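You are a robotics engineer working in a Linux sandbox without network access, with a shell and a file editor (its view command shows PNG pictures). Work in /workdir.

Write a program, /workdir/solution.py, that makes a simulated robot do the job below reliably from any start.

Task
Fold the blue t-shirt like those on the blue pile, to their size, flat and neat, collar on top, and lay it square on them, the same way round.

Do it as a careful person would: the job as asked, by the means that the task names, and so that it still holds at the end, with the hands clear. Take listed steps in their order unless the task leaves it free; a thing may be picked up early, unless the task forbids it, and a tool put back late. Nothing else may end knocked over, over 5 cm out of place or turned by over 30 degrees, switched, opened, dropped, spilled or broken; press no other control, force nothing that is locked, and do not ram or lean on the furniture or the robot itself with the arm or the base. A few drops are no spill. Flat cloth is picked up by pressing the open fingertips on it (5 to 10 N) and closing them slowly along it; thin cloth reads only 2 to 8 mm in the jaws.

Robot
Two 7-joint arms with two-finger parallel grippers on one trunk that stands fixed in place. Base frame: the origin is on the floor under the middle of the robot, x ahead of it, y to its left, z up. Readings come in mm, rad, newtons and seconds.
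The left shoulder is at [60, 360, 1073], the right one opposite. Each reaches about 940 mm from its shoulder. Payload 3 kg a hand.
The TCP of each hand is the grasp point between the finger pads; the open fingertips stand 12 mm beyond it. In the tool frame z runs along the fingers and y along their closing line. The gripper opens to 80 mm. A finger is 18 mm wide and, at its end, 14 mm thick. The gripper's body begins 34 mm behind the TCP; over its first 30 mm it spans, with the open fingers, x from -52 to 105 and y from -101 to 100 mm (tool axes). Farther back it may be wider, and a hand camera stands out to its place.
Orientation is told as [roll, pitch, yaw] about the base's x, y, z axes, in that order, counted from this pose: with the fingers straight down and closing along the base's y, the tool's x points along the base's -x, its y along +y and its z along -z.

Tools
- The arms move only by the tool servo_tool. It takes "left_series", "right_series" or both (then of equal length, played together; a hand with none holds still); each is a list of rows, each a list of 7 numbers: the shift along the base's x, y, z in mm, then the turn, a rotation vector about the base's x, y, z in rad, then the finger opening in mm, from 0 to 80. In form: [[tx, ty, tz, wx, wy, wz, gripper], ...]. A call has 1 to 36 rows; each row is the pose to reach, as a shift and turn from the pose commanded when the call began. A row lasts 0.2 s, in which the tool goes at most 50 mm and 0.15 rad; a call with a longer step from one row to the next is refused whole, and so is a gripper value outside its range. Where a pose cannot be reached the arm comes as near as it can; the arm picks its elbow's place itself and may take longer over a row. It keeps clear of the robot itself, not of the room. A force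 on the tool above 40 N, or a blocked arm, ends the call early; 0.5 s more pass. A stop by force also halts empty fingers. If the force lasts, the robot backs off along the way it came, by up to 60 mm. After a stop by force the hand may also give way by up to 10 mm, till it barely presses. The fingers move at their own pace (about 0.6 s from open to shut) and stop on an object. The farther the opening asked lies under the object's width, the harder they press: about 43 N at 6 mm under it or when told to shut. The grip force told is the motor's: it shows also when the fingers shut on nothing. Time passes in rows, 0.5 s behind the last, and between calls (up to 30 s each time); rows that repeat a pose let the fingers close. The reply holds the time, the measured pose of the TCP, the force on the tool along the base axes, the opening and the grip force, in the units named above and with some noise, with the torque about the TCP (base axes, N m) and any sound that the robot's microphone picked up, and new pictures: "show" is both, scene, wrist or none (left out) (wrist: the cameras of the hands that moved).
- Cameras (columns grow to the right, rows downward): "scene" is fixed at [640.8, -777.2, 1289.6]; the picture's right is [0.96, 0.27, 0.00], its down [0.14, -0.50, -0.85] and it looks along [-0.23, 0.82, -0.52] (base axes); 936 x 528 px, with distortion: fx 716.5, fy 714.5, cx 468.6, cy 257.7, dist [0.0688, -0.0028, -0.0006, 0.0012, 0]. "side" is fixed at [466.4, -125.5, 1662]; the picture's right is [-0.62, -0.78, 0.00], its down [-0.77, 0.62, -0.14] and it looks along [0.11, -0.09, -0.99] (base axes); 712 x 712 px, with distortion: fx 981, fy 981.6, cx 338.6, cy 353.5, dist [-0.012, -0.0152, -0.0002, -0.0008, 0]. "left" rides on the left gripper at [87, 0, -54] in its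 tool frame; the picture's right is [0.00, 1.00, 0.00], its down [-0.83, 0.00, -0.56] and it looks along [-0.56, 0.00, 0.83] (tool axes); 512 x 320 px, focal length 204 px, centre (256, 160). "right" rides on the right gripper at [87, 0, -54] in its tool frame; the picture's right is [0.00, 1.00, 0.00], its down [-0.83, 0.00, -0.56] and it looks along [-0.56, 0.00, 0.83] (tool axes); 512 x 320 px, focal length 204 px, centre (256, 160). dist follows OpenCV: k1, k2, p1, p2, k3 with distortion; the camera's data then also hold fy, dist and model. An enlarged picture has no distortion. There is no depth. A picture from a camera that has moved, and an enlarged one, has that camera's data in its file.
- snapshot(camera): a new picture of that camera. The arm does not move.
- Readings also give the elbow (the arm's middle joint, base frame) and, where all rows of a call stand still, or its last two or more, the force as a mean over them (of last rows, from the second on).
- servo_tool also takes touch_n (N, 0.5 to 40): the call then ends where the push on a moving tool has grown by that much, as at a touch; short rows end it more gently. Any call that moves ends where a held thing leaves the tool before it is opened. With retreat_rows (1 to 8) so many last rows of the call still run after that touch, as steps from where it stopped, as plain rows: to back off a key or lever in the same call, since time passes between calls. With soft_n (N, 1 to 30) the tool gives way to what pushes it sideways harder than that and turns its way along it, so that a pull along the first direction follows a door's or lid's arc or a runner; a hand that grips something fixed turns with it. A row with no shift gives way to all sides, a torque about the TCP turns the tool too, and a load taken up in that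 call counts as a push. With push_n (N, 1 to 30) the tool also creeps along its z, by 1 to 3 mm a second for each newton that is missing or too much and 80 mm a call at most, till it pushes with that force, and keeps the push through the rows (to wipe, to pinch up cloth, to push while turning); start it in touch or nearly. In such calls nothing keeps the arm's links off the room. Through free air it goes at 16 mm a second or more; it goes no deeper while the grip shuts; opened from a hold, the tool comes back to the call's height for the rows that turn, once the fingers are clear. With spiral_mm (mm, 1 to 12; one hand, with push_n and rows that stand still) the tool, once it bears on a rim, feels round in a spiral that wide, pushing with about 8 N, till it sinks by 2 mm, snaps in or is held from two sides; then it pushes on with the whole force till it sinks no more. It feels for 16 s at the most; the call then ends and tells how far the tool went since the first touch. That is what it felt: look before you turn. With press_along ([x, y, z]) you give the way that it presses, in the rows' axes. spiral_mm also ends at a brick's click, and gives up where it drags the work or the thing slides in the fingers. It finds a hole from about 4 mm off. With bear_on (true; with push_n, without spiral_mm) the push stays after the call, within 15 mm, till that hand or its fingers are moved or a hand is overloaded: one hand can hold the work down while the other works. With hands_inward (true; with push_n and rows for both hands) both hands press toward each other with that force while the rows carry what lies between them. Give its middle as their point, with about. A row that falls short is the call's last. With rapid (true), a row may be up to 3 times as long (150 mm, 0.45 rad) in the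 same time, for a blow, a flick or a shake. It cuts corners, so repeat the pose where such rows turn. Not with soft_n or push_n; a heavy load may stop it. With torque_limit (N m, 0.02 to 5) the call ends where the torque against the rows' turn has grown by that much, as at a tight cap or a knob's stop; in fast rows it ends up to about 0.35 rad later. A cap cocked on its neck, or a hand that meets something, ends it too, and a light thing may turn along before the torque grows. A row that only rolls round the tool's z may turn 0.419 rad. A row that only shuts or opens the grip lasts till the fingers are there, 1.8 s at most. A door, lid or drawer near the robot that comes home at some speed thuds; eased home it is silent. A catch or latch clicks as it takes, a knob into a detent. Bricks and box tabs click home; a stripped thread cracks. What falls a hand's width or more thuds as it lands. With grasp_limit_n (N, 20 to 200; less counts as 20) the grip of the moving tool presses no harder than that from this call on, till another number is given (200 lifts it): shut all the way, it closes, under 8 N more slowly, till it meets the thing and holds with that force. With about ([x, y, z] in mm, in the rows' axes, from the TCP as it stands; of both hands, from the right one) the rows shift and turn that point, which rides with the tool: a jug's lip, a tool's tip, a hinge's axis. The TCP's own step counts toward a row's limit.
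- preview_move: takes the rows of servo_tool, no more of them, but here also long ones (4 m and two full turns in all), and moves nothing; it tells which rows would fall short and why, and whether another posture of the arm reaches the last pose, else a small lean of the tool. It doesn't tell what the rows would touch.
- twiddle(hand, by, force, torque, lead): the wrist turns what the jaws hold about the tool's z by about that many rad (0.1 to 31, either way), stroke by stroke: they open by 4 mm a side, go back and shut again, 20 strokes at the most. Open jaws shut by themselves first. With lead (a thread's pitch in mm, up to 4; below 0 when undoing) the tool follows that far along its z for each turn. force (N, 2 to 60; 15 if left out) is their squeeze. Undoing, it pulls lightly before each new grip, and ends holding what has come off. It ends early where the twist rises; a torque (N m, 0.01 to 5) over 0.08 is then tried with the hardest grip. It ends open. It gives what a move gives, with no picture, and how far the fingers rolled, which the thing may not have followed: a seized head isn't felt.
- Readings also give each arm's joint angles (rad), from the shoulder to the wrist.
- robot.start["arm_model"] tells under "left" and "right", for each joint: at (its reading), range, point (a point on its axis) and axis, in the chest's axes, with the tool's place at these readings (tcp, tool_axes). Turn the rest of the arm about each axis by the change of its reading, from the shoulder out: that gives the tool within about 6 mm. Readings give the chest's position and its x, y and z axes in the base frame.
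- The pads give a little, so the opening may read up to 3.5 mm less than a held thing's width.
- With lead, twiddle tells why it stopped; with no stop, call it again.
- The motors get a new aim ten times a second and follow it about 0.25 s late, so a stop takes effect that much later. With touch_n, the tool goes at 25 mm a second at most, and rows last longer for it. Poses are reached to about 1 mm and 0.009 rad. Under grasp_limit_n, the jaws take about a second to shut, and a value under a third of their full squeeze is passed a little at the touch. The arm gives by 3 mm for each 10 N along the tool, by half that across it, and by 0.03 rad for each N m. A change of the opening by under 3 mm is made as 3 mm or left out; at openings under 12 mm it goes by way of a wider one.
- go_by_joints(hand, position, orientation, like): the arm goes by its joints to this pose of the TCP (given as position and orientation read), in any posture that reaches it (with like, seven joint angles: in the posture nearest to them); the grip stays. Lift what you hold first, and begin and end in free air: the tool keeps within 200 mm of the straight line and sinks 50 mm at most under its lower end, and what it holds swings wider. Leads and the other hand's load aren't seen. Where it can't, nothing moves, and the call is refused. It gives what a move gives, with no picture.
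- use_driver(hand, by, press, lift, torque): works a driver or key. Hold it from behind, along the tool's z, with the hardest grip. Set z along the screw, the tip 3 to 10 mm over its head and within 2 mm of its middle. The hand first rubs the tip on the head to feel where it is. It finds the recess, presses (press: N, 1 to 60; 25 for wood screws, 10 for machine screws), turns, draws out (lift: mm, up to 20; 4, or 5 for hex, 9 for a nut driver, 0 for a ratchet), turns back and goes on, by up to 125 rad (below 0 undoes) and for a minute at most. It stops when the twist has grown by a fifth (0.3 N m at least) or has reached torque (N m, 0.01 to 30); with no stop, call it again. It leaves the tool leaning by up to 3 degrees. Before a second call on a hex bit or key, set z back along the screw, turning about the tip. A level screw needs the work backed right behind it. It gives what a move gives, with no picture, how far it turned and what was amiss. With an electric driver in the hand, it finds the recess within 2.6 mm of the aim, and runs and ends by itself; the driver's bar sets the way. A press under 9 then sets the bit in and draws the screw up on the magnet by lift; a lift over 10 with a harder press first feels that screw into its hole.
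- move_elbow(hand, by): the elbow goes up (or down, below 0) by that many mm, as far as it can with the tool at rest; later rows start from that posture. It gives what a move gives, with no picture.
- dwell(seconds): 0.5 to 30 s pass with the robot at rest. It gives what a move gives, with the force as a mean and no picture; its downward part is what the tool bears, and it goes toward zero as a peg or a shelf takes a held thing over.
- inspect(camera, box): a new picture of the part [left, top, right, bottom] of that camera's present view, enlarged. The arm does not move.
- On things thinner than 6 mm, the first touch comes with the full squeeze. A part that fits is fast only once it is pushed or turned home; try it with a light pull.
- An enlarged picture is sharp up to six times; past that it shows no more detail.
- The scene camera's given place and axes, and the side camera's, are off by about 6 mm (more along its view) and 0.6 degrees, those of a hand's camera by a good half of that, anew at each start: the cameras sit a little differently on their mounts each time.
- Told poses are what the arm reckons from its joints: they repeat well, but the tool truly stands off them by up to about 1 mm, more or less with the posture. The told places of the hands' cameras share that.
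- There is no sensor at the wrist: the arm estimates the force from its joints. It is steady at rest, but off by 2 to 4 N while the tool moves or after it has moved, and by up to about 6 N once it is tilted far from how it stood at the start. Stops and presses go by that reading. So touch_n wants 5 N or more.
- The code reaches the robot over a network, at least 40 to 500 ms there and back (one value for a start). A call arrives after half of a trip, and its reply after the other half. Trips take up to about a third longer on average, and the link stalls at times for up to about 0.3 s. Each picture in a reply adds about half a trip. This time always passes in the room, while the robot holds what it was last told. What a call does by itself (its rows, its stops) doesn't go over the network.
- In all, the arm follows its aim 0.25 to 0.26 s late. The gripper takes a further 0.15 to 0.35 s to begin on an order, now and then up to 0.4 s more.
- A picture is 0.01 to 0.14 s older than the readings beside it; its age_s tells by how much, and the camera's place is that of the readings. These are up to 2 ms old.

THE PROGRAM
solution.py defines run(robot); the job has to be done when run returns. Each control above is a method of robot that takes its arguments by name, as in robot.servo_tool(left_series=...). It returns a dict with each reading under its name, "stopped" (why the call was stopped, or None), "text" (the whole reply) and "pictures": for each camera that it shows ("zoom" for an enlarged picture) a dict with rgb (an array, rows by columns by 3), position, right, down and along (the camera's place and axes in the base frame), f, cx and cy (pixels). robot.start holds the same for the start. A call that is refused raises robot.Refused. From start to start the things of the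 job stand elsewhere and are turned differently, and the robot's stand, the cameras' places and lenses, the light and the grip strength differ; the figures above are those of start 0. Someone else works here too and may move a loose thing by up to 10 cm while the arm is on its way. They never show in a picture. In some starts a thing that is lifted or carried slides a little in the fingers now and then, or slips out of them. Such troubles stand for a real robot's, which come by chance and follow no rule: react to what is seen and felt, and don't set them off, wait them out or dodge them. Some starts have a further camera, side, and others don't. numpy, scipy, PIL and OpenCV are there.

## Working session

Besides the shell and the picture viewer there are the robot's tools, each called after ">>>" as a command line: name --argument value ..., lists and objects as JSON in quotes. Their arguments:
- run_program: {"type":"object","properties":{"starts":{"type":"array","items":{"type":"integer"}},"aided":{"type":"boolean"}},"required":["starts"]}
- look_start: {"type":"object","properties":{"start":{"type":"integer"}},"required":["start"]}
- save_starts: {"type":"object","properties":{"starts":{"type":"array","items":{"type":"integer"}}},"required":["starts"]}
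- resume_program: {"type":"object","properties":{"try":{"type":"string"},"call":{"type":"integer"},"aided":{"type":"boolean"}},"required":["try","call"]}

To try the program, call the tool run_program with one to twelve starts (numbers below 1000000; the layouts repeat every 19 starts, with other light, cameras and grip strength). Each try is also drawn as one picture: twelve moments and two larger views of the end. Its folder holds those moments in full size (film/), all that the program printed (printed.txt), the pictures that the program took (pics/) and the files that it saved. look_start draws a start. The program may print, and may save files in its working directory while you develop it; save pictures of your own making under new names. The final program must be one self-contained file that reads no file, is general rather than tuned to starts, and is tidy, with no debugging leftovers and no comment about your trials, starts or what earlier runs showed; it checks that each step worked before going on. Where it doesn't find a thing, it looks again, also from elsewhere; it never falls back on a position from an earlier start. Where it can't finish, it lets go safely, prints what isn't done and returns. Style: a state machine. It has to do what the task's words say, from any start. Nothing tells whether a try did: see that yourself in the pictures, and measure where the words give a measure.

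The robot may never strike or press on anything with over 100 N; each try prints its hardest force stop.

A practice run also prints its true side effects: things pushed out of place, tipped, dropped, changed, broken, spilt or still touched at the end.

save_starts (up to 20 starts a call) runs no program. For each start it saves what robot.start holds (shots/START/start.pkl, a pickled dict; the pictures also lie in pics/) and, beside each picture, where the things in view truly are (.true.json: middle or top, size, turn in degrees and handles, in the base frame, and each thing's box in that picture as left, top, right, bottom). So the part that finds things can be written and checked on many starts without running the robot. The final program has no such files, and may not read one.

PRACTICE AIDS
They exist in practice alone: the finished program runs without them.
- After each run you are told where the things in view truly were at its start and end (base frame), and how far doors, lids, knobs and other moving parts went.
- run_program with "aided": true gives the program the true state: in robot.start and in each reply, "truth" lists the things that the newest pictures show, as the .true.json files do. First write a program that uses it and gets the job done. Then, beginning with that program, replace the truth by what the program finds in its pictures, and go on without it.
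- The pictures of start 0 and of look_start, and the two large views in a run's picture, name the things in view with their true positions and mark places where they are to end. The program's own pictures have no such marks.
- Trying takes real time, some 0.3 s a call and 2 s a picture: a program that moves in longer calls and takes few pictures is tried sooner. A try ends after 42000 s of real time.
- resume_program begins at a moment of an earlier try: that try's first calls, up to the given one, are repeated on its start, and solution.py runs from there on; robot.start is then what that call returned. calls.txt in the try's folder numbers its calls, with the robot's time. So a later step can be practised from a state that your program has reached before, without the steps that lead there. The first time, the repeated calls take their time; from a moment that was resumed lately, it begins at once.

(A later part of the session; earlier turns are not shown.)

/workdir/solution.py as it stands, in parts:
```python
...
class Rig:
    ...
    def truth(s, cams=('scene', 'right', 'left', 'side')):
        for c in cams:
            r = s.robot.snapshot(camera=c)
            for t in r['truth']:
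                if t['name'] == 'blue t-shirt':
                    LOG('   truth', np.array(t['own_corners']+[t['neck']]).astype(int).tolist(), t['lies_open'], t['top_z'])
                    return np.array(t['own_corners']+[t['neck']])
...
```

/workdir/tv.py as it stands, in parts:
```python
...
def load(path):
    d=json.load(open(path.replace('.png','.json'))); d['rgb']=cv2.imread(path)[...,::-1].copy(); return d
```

```bash
cd /workdir && cat > dev/a_geom.py <<'E'
"""Spread a crumpled t-shirt, fold it and lay it on the pile of folded ones.

Lengths are in mm and angles in rad, in the robot's base frame.
"""
import cv2
import numpy as np
from scipy import ndimage as ndi
from scipy.spatial import cKDTree
from scipy.spatial.transform import Rotation

HANDS = ("left", "right")
SIDE = {"left": 1.0, "right": -1.0}
OTHER = {"left": "right", "right": "left"}


# ---------------------------------------------------------------- geometry

def unit(v):
    return np.asarray(v, float) / max(np.linalg.norm(v), 1e-9)


def heading(a):
    return np.array([np.cos(a), np.sin(a)])


def angle(v):
    return float(np.arctan2(v[1], v[0]))


def wrap(a, period=2 * np.pi):
    return (a + period / 2) % period - period / 2


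def turn(a):
    return np.array([[np.cos(a), -np.sin(a)], [np.sin(a), np.cos(a)]])


def dist(a, b):
    return float(np.linalg.norm(np.asarray(a) - np.asarray(b)))


def at(xy, z):
    return np.array([xy[0], xy[1], z], float)


E
cat > dev/b_arms.py <<'E'
# ---------------------------------------------------------------- arms
# A pose is [x, y, z, yaw, lean x, lean y, opening]; the fingertips lean from
# straight down along the lean vector.

DOWN = np.diag([-1.0, 1.0, -1.0])
CAMERA = np.array([87.0, 0.0, -54.0])
WRIST_RANGE = (265.0, 700.0)
UPPER_ARM, FOREARM = 327.0, 393.0
HAND_BALLS = np.array([[0, -50, -75, 52], [0, 0, -75, 52], [0, 50, -75, 52], [0, 0, -15, 25],
                       [87, 0, -54, 35], [0, 0, -150, 55], [0, 0, -215, 58]], float)


def shoulder(hand):
    return np.array([60.0, 360.0 * SIDE[hand], 1073.0])


def azimuth(hand, p):
    return angle(np.asarray(p)[:2] - shoulder(hand)[:2])


def tool_axes(pose):
    tilt = Rotation.from_rotvec([pose[5], -pose[4], 0]).as_matrix()
    spin = np.eye(3)
    spin[:2, :2] = turn(pose[3])
    return tilt @ spin @ DOWN


def wrist(hand, pose):
    z = tool_axes(pose)[:, 2]
    flange = pose[:3] - 207 * z
    back = shoulder(hand) - flange
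    return flange + 88 * unit(back - z * (back @ z))


def stretch(hand, pose):
    return dist(wrist(hand, pose), shoulder(hand))


def yaw_range(hand, p):
    middle = azimuth(hand, p) - 0.785 * SIDE[hand]
    return middle - 2.65, middle + 2.65


def within_reach(hand, pose):
    """The pose with its yaw and lean changed as little as the arm needs."""
    pose = pose.copy()
    pose[3] = np.clip(pose[3], *yaw_range(hand, pose))
    outward = heading(azimuth(hand, pose))
    for _ in range(120):
        reach = stretch(hand, pose)
        if WRIST_RANGE[0] <= reach <= WRIST_RANGE[1] or np.linalg.norm(pose[4:6]) > 1.1:
            break
        pose[4:6] += outward * (0.01 if reach > WRIST_RANGE[1] else -0.01)
    return pose


def balls(hand, pose):
    """Spheres (x, y, z, radius) round the hand and the forearm."""
    low = wrist(hand, pose)
    line = unit(low - shoulder(hand))
    reach = stretch(hand, pose)
    along = (reach ** 2 + UPPER_ARM ** 2 - FOREARM ** 2) / (2 * reach)
    up = unit(np.array([0, 0, 1.0]) - line * line[2])
    elbow = shoulder(hand) + along * line + up * np.sqrt(max(UPPER_ARM ** 2 - along ** 2, 0))
    arm = [[*(low + (elbow - low) * t), 62 + 30 * t] for t in np.linspace(0, 1, 6)]
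    centres = pose[:3] + HAND_BALLS[:, :3] @ tool_axes(pose).T
    return np.vstack([np.c_[centres, HAND_BALLS[:, 3]], arm])


def gap(a, b):
    apart = np.linalg.norm(a[:, None, :3] - b[None, :, :3], axis=2)
    return float((apart - a[:, None, 3] - b[None, :, 3]).min())


def table_poses(hand, p, closing, slack=np.pi / 2):
    """(cost, pose) for pinching at p with both fingertips level, closing near the angle."""
    found = []
    low, high = yaw_range(hand, p)
    for off in np.arange(-4, 5) * np.pi / 8:
        for half_turns in range(-3, 4):
            yaw = closing + np.pi / 2 + off + half_turns * np.pi
            if abs(off) > slack + 1e-6 or not low <= yaw <= high:
                continue
            for lean in (0, -0.2, 0.2, -0.4, -0.6):
                pose = np.array([*p, yaw, *(lean * heading(yaw)), 40.0])
                if WRIST_RANGE[0] <= stretch(hand, pose) <= WRIST_RANGE[1]:
                    cost = abs(off) + 1.5 * abs(lean) + 0.15 * abs(yaw + SIDE[hand] * np.pi / 2)
                    found.append((cost, pose))
    return sorted(found, key=lambda item: item[0])


def plan_pinch(targets, slack=np.pi / 2, fixed=None):
    """(cost, poses) for targets {hand: (point, closing angle)}, or None if they cannot be met."""
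    options = {h: [(c, pose, balls(h, pose)) for c, pose in table_poses(h, *targets[h], slack)]
               for h in targets}
    for h, pose in (fixed or {}).items():
        options[h] = [(0.0, pose, balls(h, pose))]
    if not all(options.values()):
        return None
    if len(options) == 1:
        return next((found[0][0], {h: found[0][1]}) for h, found in options.items())
    best = None
    for left in options["left"]:
        for right in options["right"]:
            cost = left[0] + right[0]
            if best and cost >= best[0]:
                break
            clear = gap(left[2], right[2])
            cost += max(0.0, 60 - clear) / 30
            if clear >= 25 and (not best or cost < best[0]):
                poses = {"left": left[1], "right": right[1]}
                best = (cost, {h: poses[h] for h in targets})
    return best


class Arms:
    """Moves the hands through waypoints and keeps the newest readings."""

    def __init__(self, robot):
        self.robot = robot
        self.now = robot.start
        self.pose = {}
        for hand in HANDS:
            self.read_pose(hand, 80.0 if self.width(hand) > 16 else 0.0)

    def width(self, hand):
        return self.now[hand + "_grip_width"]

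    def place(self, hand):
        return self.pose[hand][:3].copy()

    def read_pose(self, hand, opening):
        p = np.array(self.now[hand + "_position"], float)
        axes = Rotation.from_euler("xyz", self.now[hand + "_orientation"]).as_matrix() @ DOWN
        lean = unit(axes[:2, 2]) * np.arccos(np.clip(-axes[2, 2], -1, 1))
        spin = Rotation.from_rotvec([lean[1], -lean[0], 0]).as_matrix().T @ axes @ DOWN
        middle = np.mean(yaw_range(hand, p))
        self.pose[hand] = np.array([*p, middle + wrap(angle(spin[:2, 0]) - middle), *lean, opening])

    def rows(self, legs):
        """Poses of each moving hand, row by row, through legs [{hand: changes, options}]."""
        hands = [h for h in HANDS if any(h in leg for leg in legs)]
        aim = {h: self.pose[h].copy() for h in hands}
        rows = {h: [self.pose[h]] for h in hands}
        for leg in legs:
            begin = {h: aim[h].copy() for h in hands}
            for h in hands:
                for key, part in (("p", slice(0, 3)), ("z", 2), ("yaw", 3), ("lean", slice(4, 6)),
                                  ("grip", 6)):
                    aim[h][part] = leg.get(h, {}).get(key, aim[h][part])
            step = leg.get("step", 45.0)
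            count = max(leg.get("rows", 1), *(int(np.ceil(dist(aim[h][:3], begin[h][:3]) / step))
                                              for h in hands))
            for _ in range(6):
                new = {h: [within_reach(h, begin[h] + (aim[h] - begin[h]) * k / count)
                           for k in range(1, count + 1)] for h in hands}
                swing = max(np.linalg.norm(np.diff([rows[h][-1]] + new[h], axis=0)[:, 3:6],
                                           axis=1).max() for h in hands)
                if swing <= 0.14:
                    break
                count = int(np.ceil(count * swing / 0.135))
            for h in hands:
                rows[h] += new[h]
        return {h: rows[h][1:] for h in hands}

    def move(self, *legs, **options):
        """Run the legs; False if the motion was cut short."""
        rows = self.rows(legs)
        for first in range(0, len(next(iter(rows.values()))), 36):
            series = {}
            for h in rows:
                base, part = self.pose[h], rows[h][first:first + 36]
                back = tool_axes(base).T
                series[h + "_series"] = [
                    [*(r[:3] - base[:3]).tolist(),
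                     *Rotation.from_matrix(tool_axes(r) @ back).as_rotvec().tolist(),
                     float(np.clip(r[6], 0, 80))] for r in part]
                self.pose[h] = part[-1]
            self.now = self.robot.servo_tool(show="none", **series, **options)
            short = bool(self.now["stopped"]) or "out of reach" in self.now["text"]
            if short or "push_n" in options:
                for h in rows:
                    self.read_pose(h, self.pose[h][6])
            if short:
                return False
        return True


E
cat > /tmp/t.py <<'E'
exec(open('dev/a_geom.py').read()); exec(open('dev/b_arms.py').read())
import pickle,time
D=pickle.load(open('runs/009_start12/D.pkl','rb'))
class R: pass
out=[]
for d in D:
    r=R(); r.start=d; a=Arms(r)
    B={h:balls(h,a.pose[h]) for h in HANDS}
    out.append((int(gap(B['left'],B['right'])),int(dist(a.place('left'),a.place('right'))),[int(dist(B[h][-1,:3],d[h+'_elbow'])) for h in HANDS],'F' if d['stopped'] else ''))
print(out)
t=time.time()
for y in (200,87,-100,-300):
  for x in (330,450,600):
    for far in HANDS:
        r=plan_pinch({far:([x+250,y,756],np.pi/2),OTHER[far]:([x,y,756],np.pi/2)})
        print(y,x,far,r and (round(r[0],1),[np.round(p[3:6],1).tolist() for p in r[1].values()]))
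print(time.time()-t)
E
python3 /tmp/t.py
```

```text
[(-10, 105, [116, 2], 'F'), (14, 89, [93, 6], ''), (-6, 102, [114, 30], ''), (15, 90, [90, 21], ''), (-8, 103, [109, 21], ''), (17, 91, [101, 5], ''), (-7, 103, [174, 32], ''), (17, 91, [185, 34], ''), (-27, 102, [99, 261], ''), (16, 91, [67, 272], ''), (-7, 103, [160, 125], ''), (16, 91, [163, 179], ''), (-7, 103, [38, 260], ''), (18, 92, [31, 294], ''), (-8, 102, [39, 274], ''), (17, 92, [37, 293], ''), (-8, 103, [29, 227], ''), (18, 93, [30, 269], ''), (-14, 174, [46, 277], 'F'), (-6, 95, [48, 283], ''), (-6, 102, [54, 283], ''), (17, 91, [46, 315], ''), (-17, 102, [54, 292], ''), (16, 91, [55, 312], ''), (-29, 179, [68, 287], 'F'), (-22, 90, [69, 376], ''), (-10, 104, [34, 189], 'F'), (15, 90, [30, 213], ''), (-8, 108, [37, 180], 'F'), (16, 90, [29, 191], ''), (-11, 104, [35, 177], 'F'), (16, 91, [32, 197], ''), (-11, 105, [1, 165], 'F'), (15, 90, [5, 187], ''), (-11, 104, [4, 170], ''), (14, 88, [7, 196], ''), (-5, 102, [101, 159], ''), (17, 93, [141, 170], ''), (-31, 133, [391, 129], 'F'), (-1, 89, [384, 116], '')]
200 330 left (np.float64(0.9), [[-3.1, -0.0, -0.0], [0.0, 0.2, 0.0]])
200 330 right (np.float64(1.5), [[2.7, -0.2, 0.1], [-3.1, -0.2, -0.0]])
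200 450 left (np.float64(1.2), [[-3.1, -0.0, -0.0], [3.1, 0.4, -0.0]])
200 450 right (np.float64(2.9), [[3.5, 0.6, 0.2], [-0.8, 0.1, -0.1]])
200 600 left (np.float64(3.6), [[-0.4, 0.2, -0.1], [3.5, 0.6, 0.2]])
200 600 right None
87 330 left (np.float64(0.8), [[-3.1, -0.0, -0.0], [0.0, 0.2, 0.0]])
87 330 right (np.float64(0.8), [[3.1, -0.2, 0.0], [-3.1, -0.0, -0.0]])
87 450 left (np.float64(1.1), [[-3.1, -0.0, -0.0], [3.1, 0.4, -0.0]])
87 450 right (np.float64(1.8), [[3.1, 0.2, -0.0], [-3.1, 0.4, 0.0]])
87 600 left None
87 600 right None
-100 330 left (np.float64(0.8), [[-3.1, -0.0, -0.0], [0.0, 0.2, 0.0]])
-100 330 right (np.float64(0.8), [[3.1, -0.0, 0.0], [-3.1, 0.2, 0.0]])
-100 450 left (np.float64(1.8), [[-3.1, 0.2, 0.0], [3.1, 0.4, -0.0]])
-100 450 right (np.float64(1.1), [[3.1, -0.0, 0.0], [-3.1, 0.4, 0.0]])
-100 600 left None
-100 600 right None
-300 330 left (np.float64(3.7), [[-4.3, 0.2, -0.4], [0.0, -0.4, -0.0]])
-300 330 right (np.float64(1.1), [[0.0, -0.4, -0.0], [0.0, 0.0, 0.0]])
-300 450 left None
-300 450 right (np.float64(1.4), [[3.1, -0.0, 0.0], [-3.1, 0.4, 0.0]])
-300 600 left None
-300 600 right (np.float64(4.0), [[0.4, 0.2, 0.1], [-3.9, 0.4, -0.4]])
0.3557448387145996
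```

```bash
cd /workdir
cat > dev/c_eyes.py <<'E'
# ---------------------------------------------------------------- pictures
# Pictures are redrawn as seen from straight above: rows run toward the robot,
# columns to its right.

CELL = 1.5
FAR, LEFT = 1150.0, 600.0
GRID = np.stack(np.meshgrid(FAR - CELL * np.arange(700), LEFT - CELL * np.arange(1000),
                            indexing="ij"), -1)
ZOOMS = ([128, 0, 384, 160], [128, 120, 384, 280])


def cell(xy):
    """Row and column of base-frame points."""
    index = np.rint((np.array([FAR, LEFT]) - np.asarray(xy)) / CELL).astype(int)
    return np.clip(index[..., 0], 0, GRID.shape[0] - 1), np.clip(index[..., 1], 0, GRID.shape[1] - 1)


def from_above(pictures, z):
    view = np.zeros(GRID.shape[:2] + (3,), np.uint8)
    points = np.dstack([GRID, np.full(GRID.shape[:2], z)])
    for pic in pictures:
        ray = points - np.asarray(pic["position"])
        depth = np.maximum(ray @ np.asarray(pic["along"]), 1e-3)
        u = pic["f"] * (ray @ np.asarray(pic["right"])) / depth + pic["cx"] - 0.5
        v = pic["f"] * (ray @ np.asarray(pic["down"])) / depth + pic["cy"] - 0.5
        height, width = pic["rgb"].shape[:2]
        seen = (u >= 0) & (u <= width - 1) & (v >= 0) & (v <= height - 1)
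        view[seen] = cv2.remap(pic["rgb"], u.astype("f4"), v.astype("f4"), cv2.INTER_LINEAR)[seen]
    return view


def blue(view):
    r, g, b = np.moveaxis(cv2.GaussianBlur(view, (0, 0), 1).astype(float) + 3, -1, 0)
    return (b / g > 1.22) & (b / r > 1.45)


E
cat > dev/x_dev.py <<'E'
# ================= development hooks
import time, pickle
T0 = time.time()
def LOG(*a):
    with open('log.txt', 'a') as f: print(*a, file=f)
def I(v): return np.rint(np.asarray(v, float)).astype(int).tolist()
class Spy:
    def __init__(s, robot): s.robot = robot; s.start = robot.start; s.Refused = robot.Refused; s.n = 0; s.t = robot.start['time_s']; s.truth = None; s.k = 0
    def __getattr__(s, name):
        f = getattr(s.robot, name)
        def call(**kw):
            r = f(**kw); s.n += 1; s.t = r.get('time_s', s.t)
            for l in r['text'].split('\n'):
                if 'out of reach' in l or (l.startswith('stopped') and 'as was asked' not in l): LOG('   !! #%d' % s.n, l[:210])
            for t in r.get('truth') or []:
                if t['name'] == 'blue t-shirt': s.truth = t
            return r
        return call
    def tr(s):
        t = s.truth
        if t: LOG('   truth', I(t['own_corners'] + [t['neck']]) if 'own_corners' in t else '', {k: v for k, v in t.items() if k not in ('name', 'own_corners', 'neck', 'box', 'handles')})
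E
cat > dev/x_exp.py <<'E'
TZ = 740.
class Rig(Arms):
    def __init__(s, robot):
        super().__init__(Spy(robot))
    def log(s, *a):
        r = s.now
        LOG('[%.0f/%.0f #%d]' % (time.time()-T0, r['time_s'], s.robot.n), *a, '| L', I(r['left_position']), r['left_grip_width'], I(r['left_contact_force']), 'R', I(r['right_position']), r['right_grip_width'], I(r['right_contact_force']))
    def park(s, *hands):
        s.move({h: dict(z=max(s.pose[h][2], 920)) for h in hands},
               {h: dict(p=[330, SIDE[h]*560, 1120], yaw=-SIDE[h]*1.57, lean=(0, 0), grip=80) for h in hands})
        for h in hands:
            q = s.now[h+'_joint angles']
            if abs(q[2]) > 0.5:
                p = s.pose[h]; az = azimuth(h, p)
                s.now = s.robot.go_by_joints(hand=h, position=p[:3].tolist(), orientation=[0, 0, float(wrap(p[3]))], like=[-SIDE[h]*az, -0.5, 0, 2.6, 0, 0.9, SIDE[h]*(p[3]-az)])
                s.read_pose(h, 80.); LOG('   posture', h, np.round(q, 1), np.round(s.now[h+'_joint angles'], 1))
    def look(s, xy, name, h='right', z=1290., plane=743.):
        pose = np.array([0, 0, 0, -SIDE[h]*np.pi, 0.6, 0, 80])
        p = at(xy, z)-tool_axes(pose) @ CAMERA
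        s.move({h: dict(z=max(s.pose[h][2], 920))}, {h: dict(p=p, yaw=pose[3], lean=pose[4:6], grip=80)})
        pics = [s.robot.snapshot(camera=h)['pictures'][h]]
        s.robot.tr()
        pics += [s.robot.inspect(camera=h, box=b)['pictures']['zoom'] for b in ZOOMS]
        img = from_above(pics, plane); s.robot.k += 1
        cv2.imwrite('top_%02d_%s.jpg' % (s.robot.k, name), img[..., ::-1], [1, 95]); s.log('looked', name)
        return img
    def pinch(s, G, width=40., force=7., rows=5, slack=np.pi/2, top=785):
        cost, P = plan_pinch({h: (at(xy, 756), c) for h, (xy, c) in G.items()}, slack)
        LOG('   plan %.1f' % cost, {h: np.round(p[3:6], 2).tolist() for h, p in P.items()})
        s.move({h: dict(z=max(s.pose[h][2], 900)) for h in G}, {h: dict(p=at(P[h], 900), yaw=P[h][3], lean=P[h][4:6], grip=width) for h in G}, {h: dict(z=top) for h in G})
        for h in G: s.move({h: dict(z=748), 'step': 10}, touch_n=5)
        s.move({**{h: dict(grip=0) for h in G}, 'rows': rows}, {**{h: {} for h in G}, 'rows': 2}, push_n=force); s.log('pinched')
    def release(s, hands, w=30):
        s.move({h: dict(grip=w) for h in hands}, {**{h: {} for h in hands}, 'rows': 3}, {**{h: dict(z=s.pose[h][2]+50) for h in hands}, 'step': 25}, {h: dict(z=920) for h in hands})
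    def lay(s, end, d, span, depth, extra=0):
        L, R = s.place('left')[:2], s.place('right')[:2]
        phi0, mid0, span0 = angle(L-R), (L+R)/2, dist(L, R); phi0 = np.pi/2+wrap(phi0-np.pi/2)
        off = {h: s.pose[h][3]-phi0 for h in HANDS}; phi = d+np.pi/2; u = heading(d); end = np.asarray(end, float)
        def W(mid, z, ph=phi, sp=span, **k): return {**{h: dict(p=at(mid+SIDE[h]*sp/2*heading(ph), z), yaw=off[h]+ph, lean=(0, 0)) for h in HANDS}, **k}
        top = TZ+depth+60; far = end+u*(depth+extra)
        legs = [{h: dict(z=950) for h in HANDS}, W(mid0, top, phi0, span0)]
        n = 3
        legs += [W(mid0+(far-mid0)*k/n, top, phi0+(phi-phi0)*k/n, span0+(span-span0)*k/n) for k in range(1, n+1)]
        s.move(*legs, W(far, top, rows=3)); s.log('hung')
        s.move(W(far-u*15, TZ+depth, step=30), W(far-u*60, TZ+depth-35, step=30), W(end+u*25, TZ+45, step=35), W(end, 762, step=20)); s.log('laid')
        s.release(HANDS)
E
cat > mk.sh <<'E'
#!/bin/sh
# mk.sh parts... : concatenate dev parts into solution.py
cd /workdir; cat dev/a_geom.py dev/b_arms.py dev/c_eyes.py > solution.py
for f in "$@"; do cat dev/$f.py >> solution.py; done
python3 -m py_compile solution.py
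E
chmod +x mk.sh
cat > dev/e7.py <<'E'
def run(robot):
    g = Rig(robot); xe = 330; mid = [xe+200, -20]
    g.park('left', 'right')
    g.pinch({'left': ([465, 68], 0.0), 'right': ([440, -265], 0.0)})
    g.lay([xe+100, -10], 0.15, 340, 340)
    g.park('left'); g.look(mid, 'side')
    C = np.array(g.robot.truth['own_corners']+[g.robot.truth['neck']])[:, :2]
    axis = unit(C[4]-(C[0]+C[1])/2); n = turn(np.pi/2) @ axis
    A = sorted([C[4]-axis*35+s*n*120 for s in (1, -1)], key=lambda a: -a[0])
    g.park('right')
    g.pinch({'left': (A[0], angle(axis)), 'right': (A[1], angle(axis))})
    g.lay([xe+60, -20], 0.0, 243, 375, 20)
    g.park('left'); g.look(mid, 'flat')
E
./mk.sh x_dev x_exp e7
cat > tops.py <<'E'
import sys,glob,cv2,numpy as np,os
# tops.py width ncols files...: crops of top views round the mat
def crop(f,S=int(os.environ.get('S',500)),H=int(os.environ.get('H',420)),L=int(os.environ.get('L',60))):
    im=cv2.imread(f); g=cv2.GaussianBlur(im,(0,0),1).astype(float)+3
    gr=(g[...,1]/g[...,0]>1.1)&(g[...,1]/g[...,2]>1.2)
    gr=cv2.morphologyEx(gr.astype('u1'),cv2.MORPH_OPEN,np.ones((9,9),'u1'))
    r,c=np.nonzero(gr); r1=int(np.percentile(r,99.5))+50; c0=int(np.percentile(c,0.5))-L
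    im=cv2.copyMakeBorder(im,300,300,300,300,0)
    return im[r1-H+300:r1+300,c0+300:c0+S+300]
w=int(sys.argv[1]); nc=int(sys.argv[2]); fs=sys.argv[3:]
ims=[crop(f) for f in fs]; h=int(w*ims[0].shape[0]/ims[0].shape[1]); nr=(len(fs)+nc-1)//nc; M=np.zeros((nr*h,nc*w,3),'u1')
for k,f in enumerate(fs):
    t=cv2.resize(ims[k],(w,h),interpolation=cv2.INTER_AREA); cv2.putText(t,f.split('start',1)[1].replace('top_','')[:-4],(3,14),0,.5,(0,0,255),1)
    M[k//nc*h:k//nc*h+h,k%nc*w:k%nc*w+w]=t
cv2.imwrite('v/a.jpg',M,[1,88])
E
```

```text
(no output)
```

>>> resume_program --try "007_start9" --call 36 --aided true

```text
start 9: the program ran to its end; ended at 168 s after 28 calls; force stops 1, the hardest at 59 N; side effects: none; picture: runs/010_start9/film.png
truly, at the start (base frame, mm): blue t-shirt middle [538.0, 11.0, 762.0], its own corners (two of the hem, then the upper outer ends) [[488.0, -14.0, 743.0], [542.0, 17.0, 742.0], [573.0, -50.0, 741.0], [490.0, 125.0, 742.0]], the middle of its top edge [583.0, 48.0, 742.0], 22% lying open; folded blue t-shirt middle [628.0, 299.0, 771.0], turned -63.0 degrees; yellow cloth middle [605.0, -317.0, 761.0], its own corners [[540.0, -256.0, 741.0], [494.0, -318.0, 761.0], [712.0, -394.0, 743.0], [651.0, -205.0, 743.0]], 24% lying open; folded blue t-shirt middle [635.0, 304.0, 750.0], turned -66.0 degrees; red pilot middle [438.0, 522.0, 758.0], turned -90.0 degrees; blue pilot middle [578.0, 522.0, 758.0], turned -90.0 degrees; wing strut middle [690.0, 525.0, 792.0], turned -90.0 degrees; wing thumb nut middle [508.0, 572.0, 746.0], turned -90.0 degrees; brass sleeve middle [578.0, 582.0, 762.0], turned -90.0 degrees; wing strut middle [690.0, 563.0, 792.0], turned -90.0 degrees; wooden propeller middle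 [644.0, 582.0, 768.0], turned -90.0 degrees; red tail fin middle [428.0, 612.0, 768.0], turned -82.0 degrees
truly, at the end (base frame, mm): blue t-shirt middle [529.0, -34.0, 746.0], its own corners (two of the hem, then the upper outer ends) [[766.0, 48.0, 744.0], [725.0, -117.0, 766.0], [395.0, -32.0, 749.0], [460.0, 190.0, 744.0]], the middle of its top edge [342.0, -30.0, 742.0], 76% lying open; red pilot middle [438.0, 522.0, 758.0], turned -90.0 degrees; red tail fin middle [428.0, 612.0, 768.0], turned -82.0 degrees; wing thumb nut middle [508.0, 572.0, 746.0], turned -90.0 degrees; wing thumb nut middle [508.0, 632.0, 746.0], turned -90.0 degrees; brass sleeve middle [578.0, 582.0, 762.0], turned -90.0 degrees; brass sleeve middle [578.0, 632.0, 762.0], turned -90.0 degrees; blue pilot middle [578.0, 522.0, 758.0], turned -90.0 degrees
```

```bash
cd /workdir && d=$(ls -d runs/* | tail -1) && echo $d && cut -c1-330 $d/log.txt && python3 tops.py 600 2 $d/top_*.jpg
```

```text
runs/010_start9
   posture right [ 0.4 -1.1 -0.8  2.5 -0.7  1.5 -1.6] [-0.6 -0.7 -0.   2.6 -0.   1.3 -2.2]
   plan 0.0 {'left': [-1.57, 0.0, -0.0], 'right': [1.57, 0.0, 0.0]}
[505/108 #6] pinched | L [466, 67, 755] 3.2 [0, 0, 7] R [440, -266, 755] 3.2 [0, 0, 8]
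[539/113 #7] hung | L [740, 210, 1137] 3.2 [0, 0, -1] R [791, -127, 1139] 3.2 [1, 0, -1]
[565/117 #8] laid | L [404, 158, 759] 3.2 [1, -1, 0] R [455, -178, 761] 3.2 [0, 1, 3]
   posture left [-0.  -0.8 -0.5  2.6 -0.4  1.3 -1.8] [-0.6 -0.7 -0.   2.6 -0.   1.3 -2.2]
   truth [[713, -152, 742], [458, -191, 748], [517, 160, 753], [744, 176, 744], [513, 208, 748]] {'centre': [552.0, 40.0, 746.0], 'corners': [[394.0, 186.0, 750.0], [448.0, -194.0, 753.0], [732.0, -148.0, 749.0], [744.0, 176.0, 744.0]], 'top_z': 797.0, 'lies_open': 0.75}
[584/128 #15] looked side | L [330, 560, 1120] 79.9 [1, 0, 0] R [488, -20, 1195] 79.9 [-1, 2, -1]
   plan 0.9 {'left': [-2.95, -0.0, -0.0], 'right': [0.19, 0.2, 0.04]}
   !! #17 stopped in row 21 (left hand): the force on the tool passed its limit at 59 N (the readings are from after the stop); the commanded pose is now the measured one
[641/142 #20] pinched | L [637, 195, 789] 1.8 [-1, -1, 6] R [402, 151, 756] 5.8 [-1, 0, 7]
[714/149 #21] hung | L [784, 102, 1172] 1.8 [-1, 1, -1] R [784, -143, 1172] 5.4 [0, 2, 0]
[760/154 #22] laid | L [390, 102, 760] 1.4 [0, 0, 3] R [389, -142, 760] 5.4 [1, 1, 2]
   truth [[766, 48, 744], [725, -117, 766], [395, -32, 749], [460, 190, 744], [342, -30, 742]] {'centre': [529.0, -34.0, 746.0], 'corners': [[351.0, -149.0, 745.0], [719.0, -170.0, 753.0], [773.0, 66.0, 748.0], [460.0, 190.0, 744.0]], 'top_z': 772.0, 'lies_open': 0.76}
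[827/168 #28] looked flat | L [330, 561, 1117] 79.6 [-1, 0, 0] R [488, -20, 1194] 79.9 [0, 1, -2]
```

View /workdir/v/a.jpg

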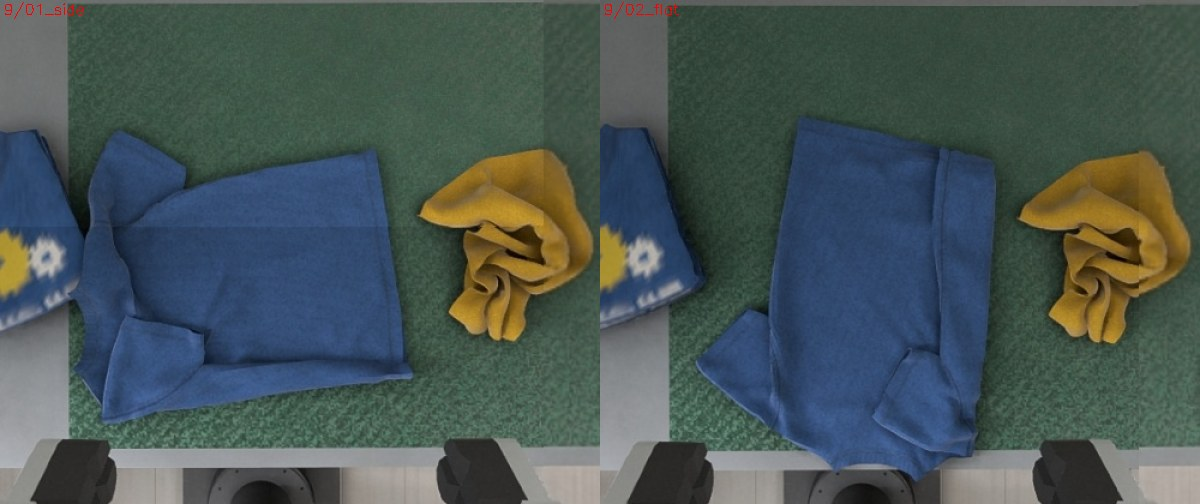

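```bash
cd /workdir && cat > zoomtop.py <<'E'
import sys,cv2,numpy as np
# zoomtop.py x0 x1 y0 y1 scale files: crops with a 50 mm grid
x0,x1,y0,y1,s=map(float,sys.argv[1:6]); out=[]
for f in sys.argv[6:]:
    im=cv2.imread(f); X,Y=np.meshgrid(np.arange(x1,x0,-1/s),np.arange(y1,y0,-1/s),indexing='ij')
    t=cv2.remap(im,((600-Y)/1.5).astype('f4'),((1150-X)/1.5).astype('f4'),cv2.INTER_CUBIC); t=cv2.convertScaleAbs(t,alpha=1.5)
    for x in np.arange(np.ceil(x0/50)*50,x1,50):
        for y in np.arange(np.ceil(y0/50)*50,y1,50): cv2.circle(t,(int((y1-y)*s),int((x1-x)*s)),1,(0,0,255),-1)
        cv2.putText(t,'%d'%x,(0,int((x1-x)*s)+4),0,.35,(0,0,255))
    for y in np.arange(np.ceil(y0/50)*50,y1,50): cv2.putText(t,'%d'%y,(int((y1-y)*s)-10,10),0,.35,(0,0,255))
    out.append(t)
cv2.imwrite('v/a.jpg',np.hstack(out),[1,90])
E
python3 zoomtop.py 310 800 -230 270 1.4 runs/010_start9/top_*.jpg
```

```text
(no output)
```

View /workdir/v/a.jpg

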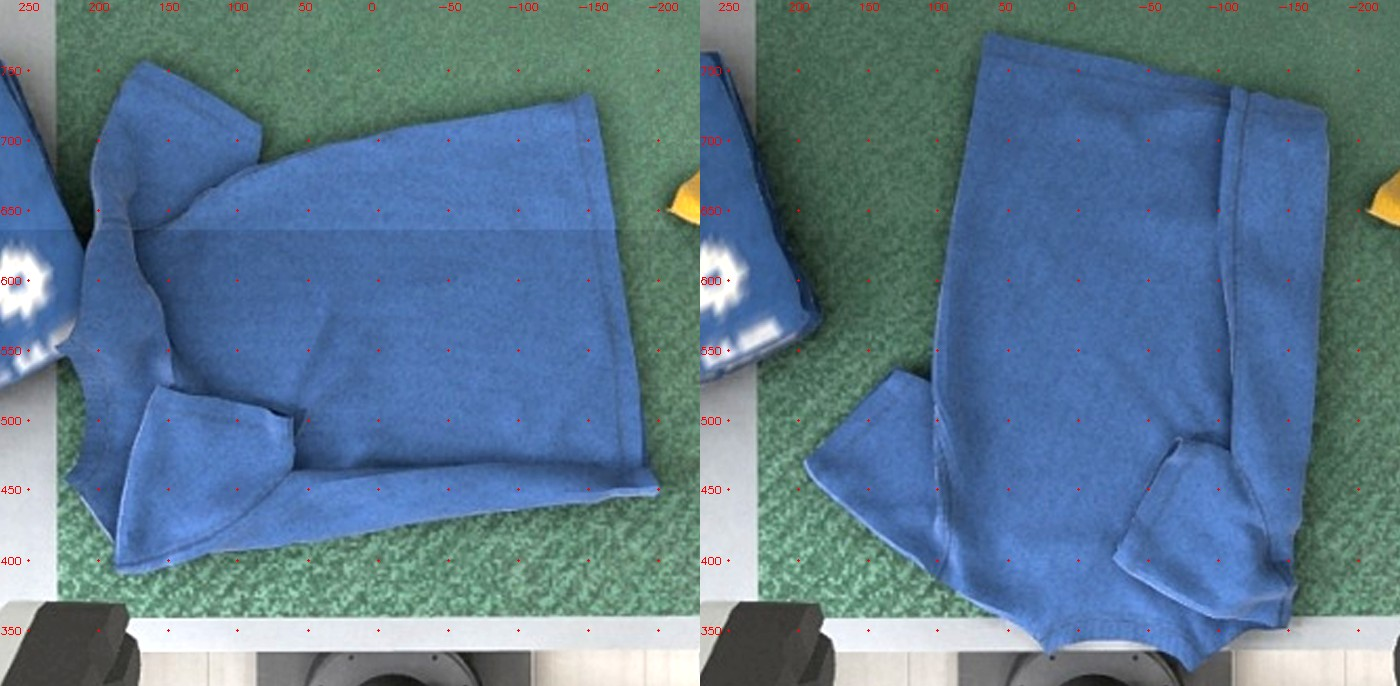

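```bash
cd /workdir && python3 - <<'E'
s=open('dev/x_exp.py').read()
s=s.replace("slack=np.pi/2, top=785)","slack=np.pi/2, top=815)")
s=s.replace("for h in G: s.move({h: dict(z=748), 'step': 10}, touch_n=5)","for h in G: s.move({h: dict(z=748), 'step': 20}, touch_n=5)")
s+='''    def arc(s, moves, height, zend, n=8, tilt=0.0):
        """moves: hand -> end xy"""
        P = {h: s.place(h) for h in moves}; legs = []
        for k in range(1, n+1):
            t = np.pi*k/n; f = (1-np.cos(t))/2
            legs.append({**{h: dict(p=at(P[h][:2]+(np.asarray(moves[h])-P[h][:2])*f, P[h][2]+(zend-P[h][2])*f+height*np.sin(t))) for h in moves}, 'step': 25})
        s.move(*legs); s.log('arc')
def blob(img, near):
    lab, n = ndi.label(ndi.binary_opening(blue(img), iterations=2)); r, c = cell(near)
    d = ndi.distance_transform_edt(lab == 0, return_indices=True)[1]
    return ndi.binary_fill_holes(lab == lab[d[0][r, c], d[1][r, c]])
'''
open('dev/x_exp.py','w').write(s)
E
cat > dev/e8.py <<'E'
def run(robot):
    g = Rig(robot); xe = 330; mid = [xe+200, -20]
    o = np.array([328., -30]); u = unit([0.987, -0.16]); n = turn(np.pi/2) @ u
    Q = lambda a, c: o+a*u+c*n
    g.park('right')
    g.pinch({'left': (Q(130, 205), angle(n))}, width=36)
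    g.arc({'left': Q(130, -12)}, 75, 768); g.release(['left']); g.park('left'); g.look(mid, 'sleeve'); g.park('right')
    g.pinch({'left': (Q(400, 148), angle(n))}, width=36)
    g.arc({'left': Q(400, 35)}, 45, 764); g.release(['left']); g.park('left'); g.look(mid, 'hem'); g.park('right')
    g.pinch({'left': (Q(42, 70), angle(u)), 'right': (Q(42, -85), angle(u))})
    W = lambda a, z, **k: {'left': dict(p=at(Q(a, 70), z)), 'right': dict(p=at(Q(a, -85), z)), 'step': 25}
    g.move(W(60, 830), W(110, 930), W(180, 925), W(250, 870), W(295, 780)); g.log('half')
    g.release(HANDS); g.park('left'); img = g.look(mid, 'half', plane=760)
    m = blob(img, Q(220, 0)); pts = GRID[m]; a = (pts-o) @ u; c = (pts-o) @ n
    LOG('packet', a.min(), a.max(), c.min(), c.max())
    cc = np.median(c[a < a.min()+40]); a0 = a[np.abs(c-cc) < 15].min()
    g.park('right')
    g.pinch({'left': (Q(a0+20, cc), angle(u))}, width=56, top=830)
    pile = np.array([628., 299]); d = np.radians(-63+90); v = heading(d); end = pile-v*(114-20)
    y0 = g.pose['left'][3]; yaw = y0+d-angle(u); zt = 782
    V = lambda a, z, **k: {'left': dict(p=at(end+v*a, z), yaw=yaw), **k}
    g.move({'left': dict(p=at(Q(a0+70, cc), 880)), 'step': 30}, {'left': dict(p=at(Q(a0+180, cc), 1030)), 'step': 30}, V(220, 1040), V(220, 1040, rows=4)); g.log('hung')
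    g.robot.snapshot(camera='scene')
    g.move(V(205, zt+215, step=25), V(170, zt+185, step=25), V(30, zt+70, step=25), V(0, zt+28, step=20)); g.log('laid')
    g.release(['left'], 50); g.park('left'); g.look(pile-[60, 0], 'pile', h='left', plane=800)
E
./mk.sh x_dev x_exp e8
```

```text
(no output)
```

>>> resume_program --try "010_start9" --call 64 --aided true

```text
start 9: the program ran to its end; ended at 305 s after 48 calls; force stops 1, the hardest at 59 N; side effects: none; picture: runs/011_start9/film.png
truly, at the start (base frame, mm): blue t-shirt middle [538.0, 11.0, 762.0], its own corners (two of the hem, then the upper outer ends) [[488.0, -14.0, 743.0], [542.0, 17.0, 742.0], [573.0, -50.0, 741.0], [490.0, 125.0, 742.0]], the middle of its top edge [583.0, 48.0, 742.0], 22% lying open; folded blue t-shirt middle [628.0, 299.0, 771.0], turned -63.0 degrees; yellow cloth middle [605.0, -317.0, 761.0], its own corners [[540.0, -256.0, 741.0], [494.0, -318.0, 761.0], [712.0, -394.0, 743.0], [651.0, -205.0, 743.0]], 24% lying open; folded blue t-shirt middle [635.0, 304.0, 750.0], turned -66.0 degrees; red pilot middle [438.0, 522.0, 758.0], turned -90.0 degrees; blue pilot middle [578.0, 522.0, 758.0], turned -90.0 degrees; wing strut middle [690.0, 525.0, 792.0], turned -90.0 degrees; wing thumb nut middle [508.0, 572.0, 746.0], turned -90.0 degrees; brass sleeve middle [578.0, 582.0, 762.0], turned -90.0 degrees; wing strut middle [690.0, 563.0, 792.0], turned -90.0 degrees; wooden propeller middle [644.0, 582.0, 768.0], turned -90.0 degrees; red tail fin middle [428.0, 612.0, 768.0], turned -82.0 degrees
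truly, at the end (base frame, mm): blue t-shirt middle [626.0, 288.0, 800.0], its own corners (two of the hem, then the upper outer ends) [[703.0, 384.0, 796.0], [765.0, 305.0, 779.0], [684.0, 292.0, 788.0], [561.0, 339.0, 794.0]], the middle of its top edge [669.0, 320.0, 814.0], 25% lying open; folded blue t-shirt middle [637.0, 298.0, 771.0], turned -69.0 degrees
```

```bash
cd /workdir && d=$(ls -d runs/* | tail -1) && echo $d && cut -c1-260 $d/log.txt; wc -l runs/010_start9/calls.txt; L=220 S=560 python3 tops.py 600 2 $d/top_*.jpg
```

```text
runs/011_start9
   plan 0.2 {'left': [-0.16, 0.0, -0.0]}
[359/182 #4] pinched | L [489, 151, 755] 2.5 [1, -1, 7] R [329, -560, 1120] 79.9 [0, 2, 1]
[387/186 #5] arc | L [455, -63, 766] 2.5 [0, 0, 2] R [329, -560, 1120] 79.9 [0, 0, 0]
   posture left [-2.3  1.5  2.3  2.5 -0.9  1.9 -1.3] [-0.6 -0.7 -0.   2.6 -0.   1.3 -2.2]
   truth [[764, -17, 760], [724, -116, 765], [394, -25, 747], [450, -18, 769], [341, -21, 742]] {'centre': [526.0, -59.0, 748.0], 'corners': [[347.0, -142.0, 745.0], [719.0, -170.0, 754.0], [763.0, 9.0, 752.0], [355.0, 55.0, 746.0]], 'top_z': 775.0, 'lies_open
[435/206 #12] looked sleeve | L [330, 560, 1120] 79.9 [0, 0, 1] R [489, -20, 1196] 79.9 [0, 0, 0]
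   plan 0.2 {'left': [-0.16, 0.0, -0.0]}
[442/221 #16] pinched | L [747, 52, 752] 0.0 [-1, 1, 8] R [330, -561, 1120] 79.9 [-1, 1, -1]
[444/223 #17] arc | L [728, -59, 761] 0.0 [-2, 0, 0] R [330, -561, 1120] 79.9 [-1, 2, 0]
   truth [[765, -20, 760], [725, -120, 759], [394, -25, 747], [450, -18, 769], [341, -21, 742]] {'centre': [526.0, -59.0, 748.0], 'corners': [[347.0, -142.0, 745.0], [718.0, -173.0, 755.0], [765.0, 6.0, 752.0], [355.0, 55.0, 746.0]], 'top_z': 775.0, 'lies_open
[458/233 #23] looked hem | L [329, 560, 1116] 79.9 [-1, 0, 0] R [487, -21, 1196] 79.9 [-1, 0, 0]
   plan 0.3 {'left': [-1.73, -0.0, -0.0], 'right': [1.41, 0.03, 0.2]}
[510/252 #28] pinched | L [381, 32, 757] 2.5 [0, -1, 7] R [356, -119, 758] 2.9 [-1, 1, 7]
[539/257 #29] half | L [630, -8, 778] 2.5 [0, 0, 2] R [605, -162, 778] 2.9 [-1, 2, -1]
   truth [[738, -8, 761], [704, -116, 759], [629, -97, 748], [601, 10, 756], [607, -61, 791]] {'centre': [596.0, -68.0, 755.0], 'corners': [[494.0, -152.0, 743.0], [695.0, -178.0, 750.0], [739.0, 18.0, 747.0], [525.0, 32.0, 754.0]], 'top_z': 814.0, 'lies_open'
[564/267 #35] looked half | L [330, 560, 1118] 79.6 [0, 1, 0] R [489, -21, 1194] 79.9 [0, 0, 0]
packet 168.35394600383503 400.4232515567365 -108.1039867316179 110.22823209612815
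   plan 0.0 {'left': [-1.73, -0.0, -0.0]}
[651/286 #39] pinched | L [521, -33, 759] 6.1 [1, -1, 8] R [330, -560, 1118] 79.9 [0, 1, 1]
[696/292 #40] hung | L [739, 357, 1038] 5.4 [0, 0, 1] R [330, -560, 1118] 79.9 [0, 1, -2]
[728/296 #42] laid | L [543, 257, 808] 5.4 [1, 1, 0] R [330, -560, 1118] 79.9 [0, 1, 0]
   truth [[703, 384, 796], [765, 305, 779], [684, 292, 788], [561, 339, 794], [669, 320, 814]] {'centre': [626.0, 288.0, 800.0], 'corners': [[499.0, 308.0, 787.0], [549.0, 216.0, 801.0], [771.0, 270.0, 793.0], [694.0, 401.0, 787.0]], 'top_z': 842.0, 'lies_open
[763/305 #48] looked pile | L [526, 300, 1194] 77.4 [-1, 1, -2] R [330, -560, 1118] 79.9 [0, 1, 0]
64 runs/010_start9/calls.txt
```

```bash
cd /workdir && d=runs/011_start9; python3 zoomtop.py 310 830 -220 130 1.1 $d/top_01*.jpg $d/top_03*.jpg; cp v/a.jpg v/b.jpg; python3 zoomtop.py 310 830 130 480 1.1 $d/top_04*.jpg; python3 -c "
import cv2,numpy as np
cv2.imwrite('v/a.jpg',np.hstack([cv2.imread('v/b.jpg'),cv2.imread('v/a.jpg')]))"; ls $d/film $d/pics | tr '\n' ' '
```

```text
runs/011_start9/film: 00_89s.png 01_103s.png 02_120s.png 03_128s.png 04_149s.png 05_172s.png 06_193s.png 07_218s.png 08_245s.png 09_260s.png 10_292s.png 11_305s.png  runs/011_start9/pics: 087_zoom.json 087_zoom.png 101_right.json 101_right.png 102_zoom.json 102_zoom.png 103_zoom.json 103_zoom.png 114_right.json 114_right.png 115_zoom.json 115_zoom.png 116_zoom.json 116_zoom.png 128_right.json 128_right.png 129_zoom.json 129_zoom.png 130_zoom.json 130_zoom.png 138_scene.json 138_scene.png 143_left.json 143_left.png 144_zoom.json 144_zoom.png 145_zoom.json 145_zoom.png 
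```

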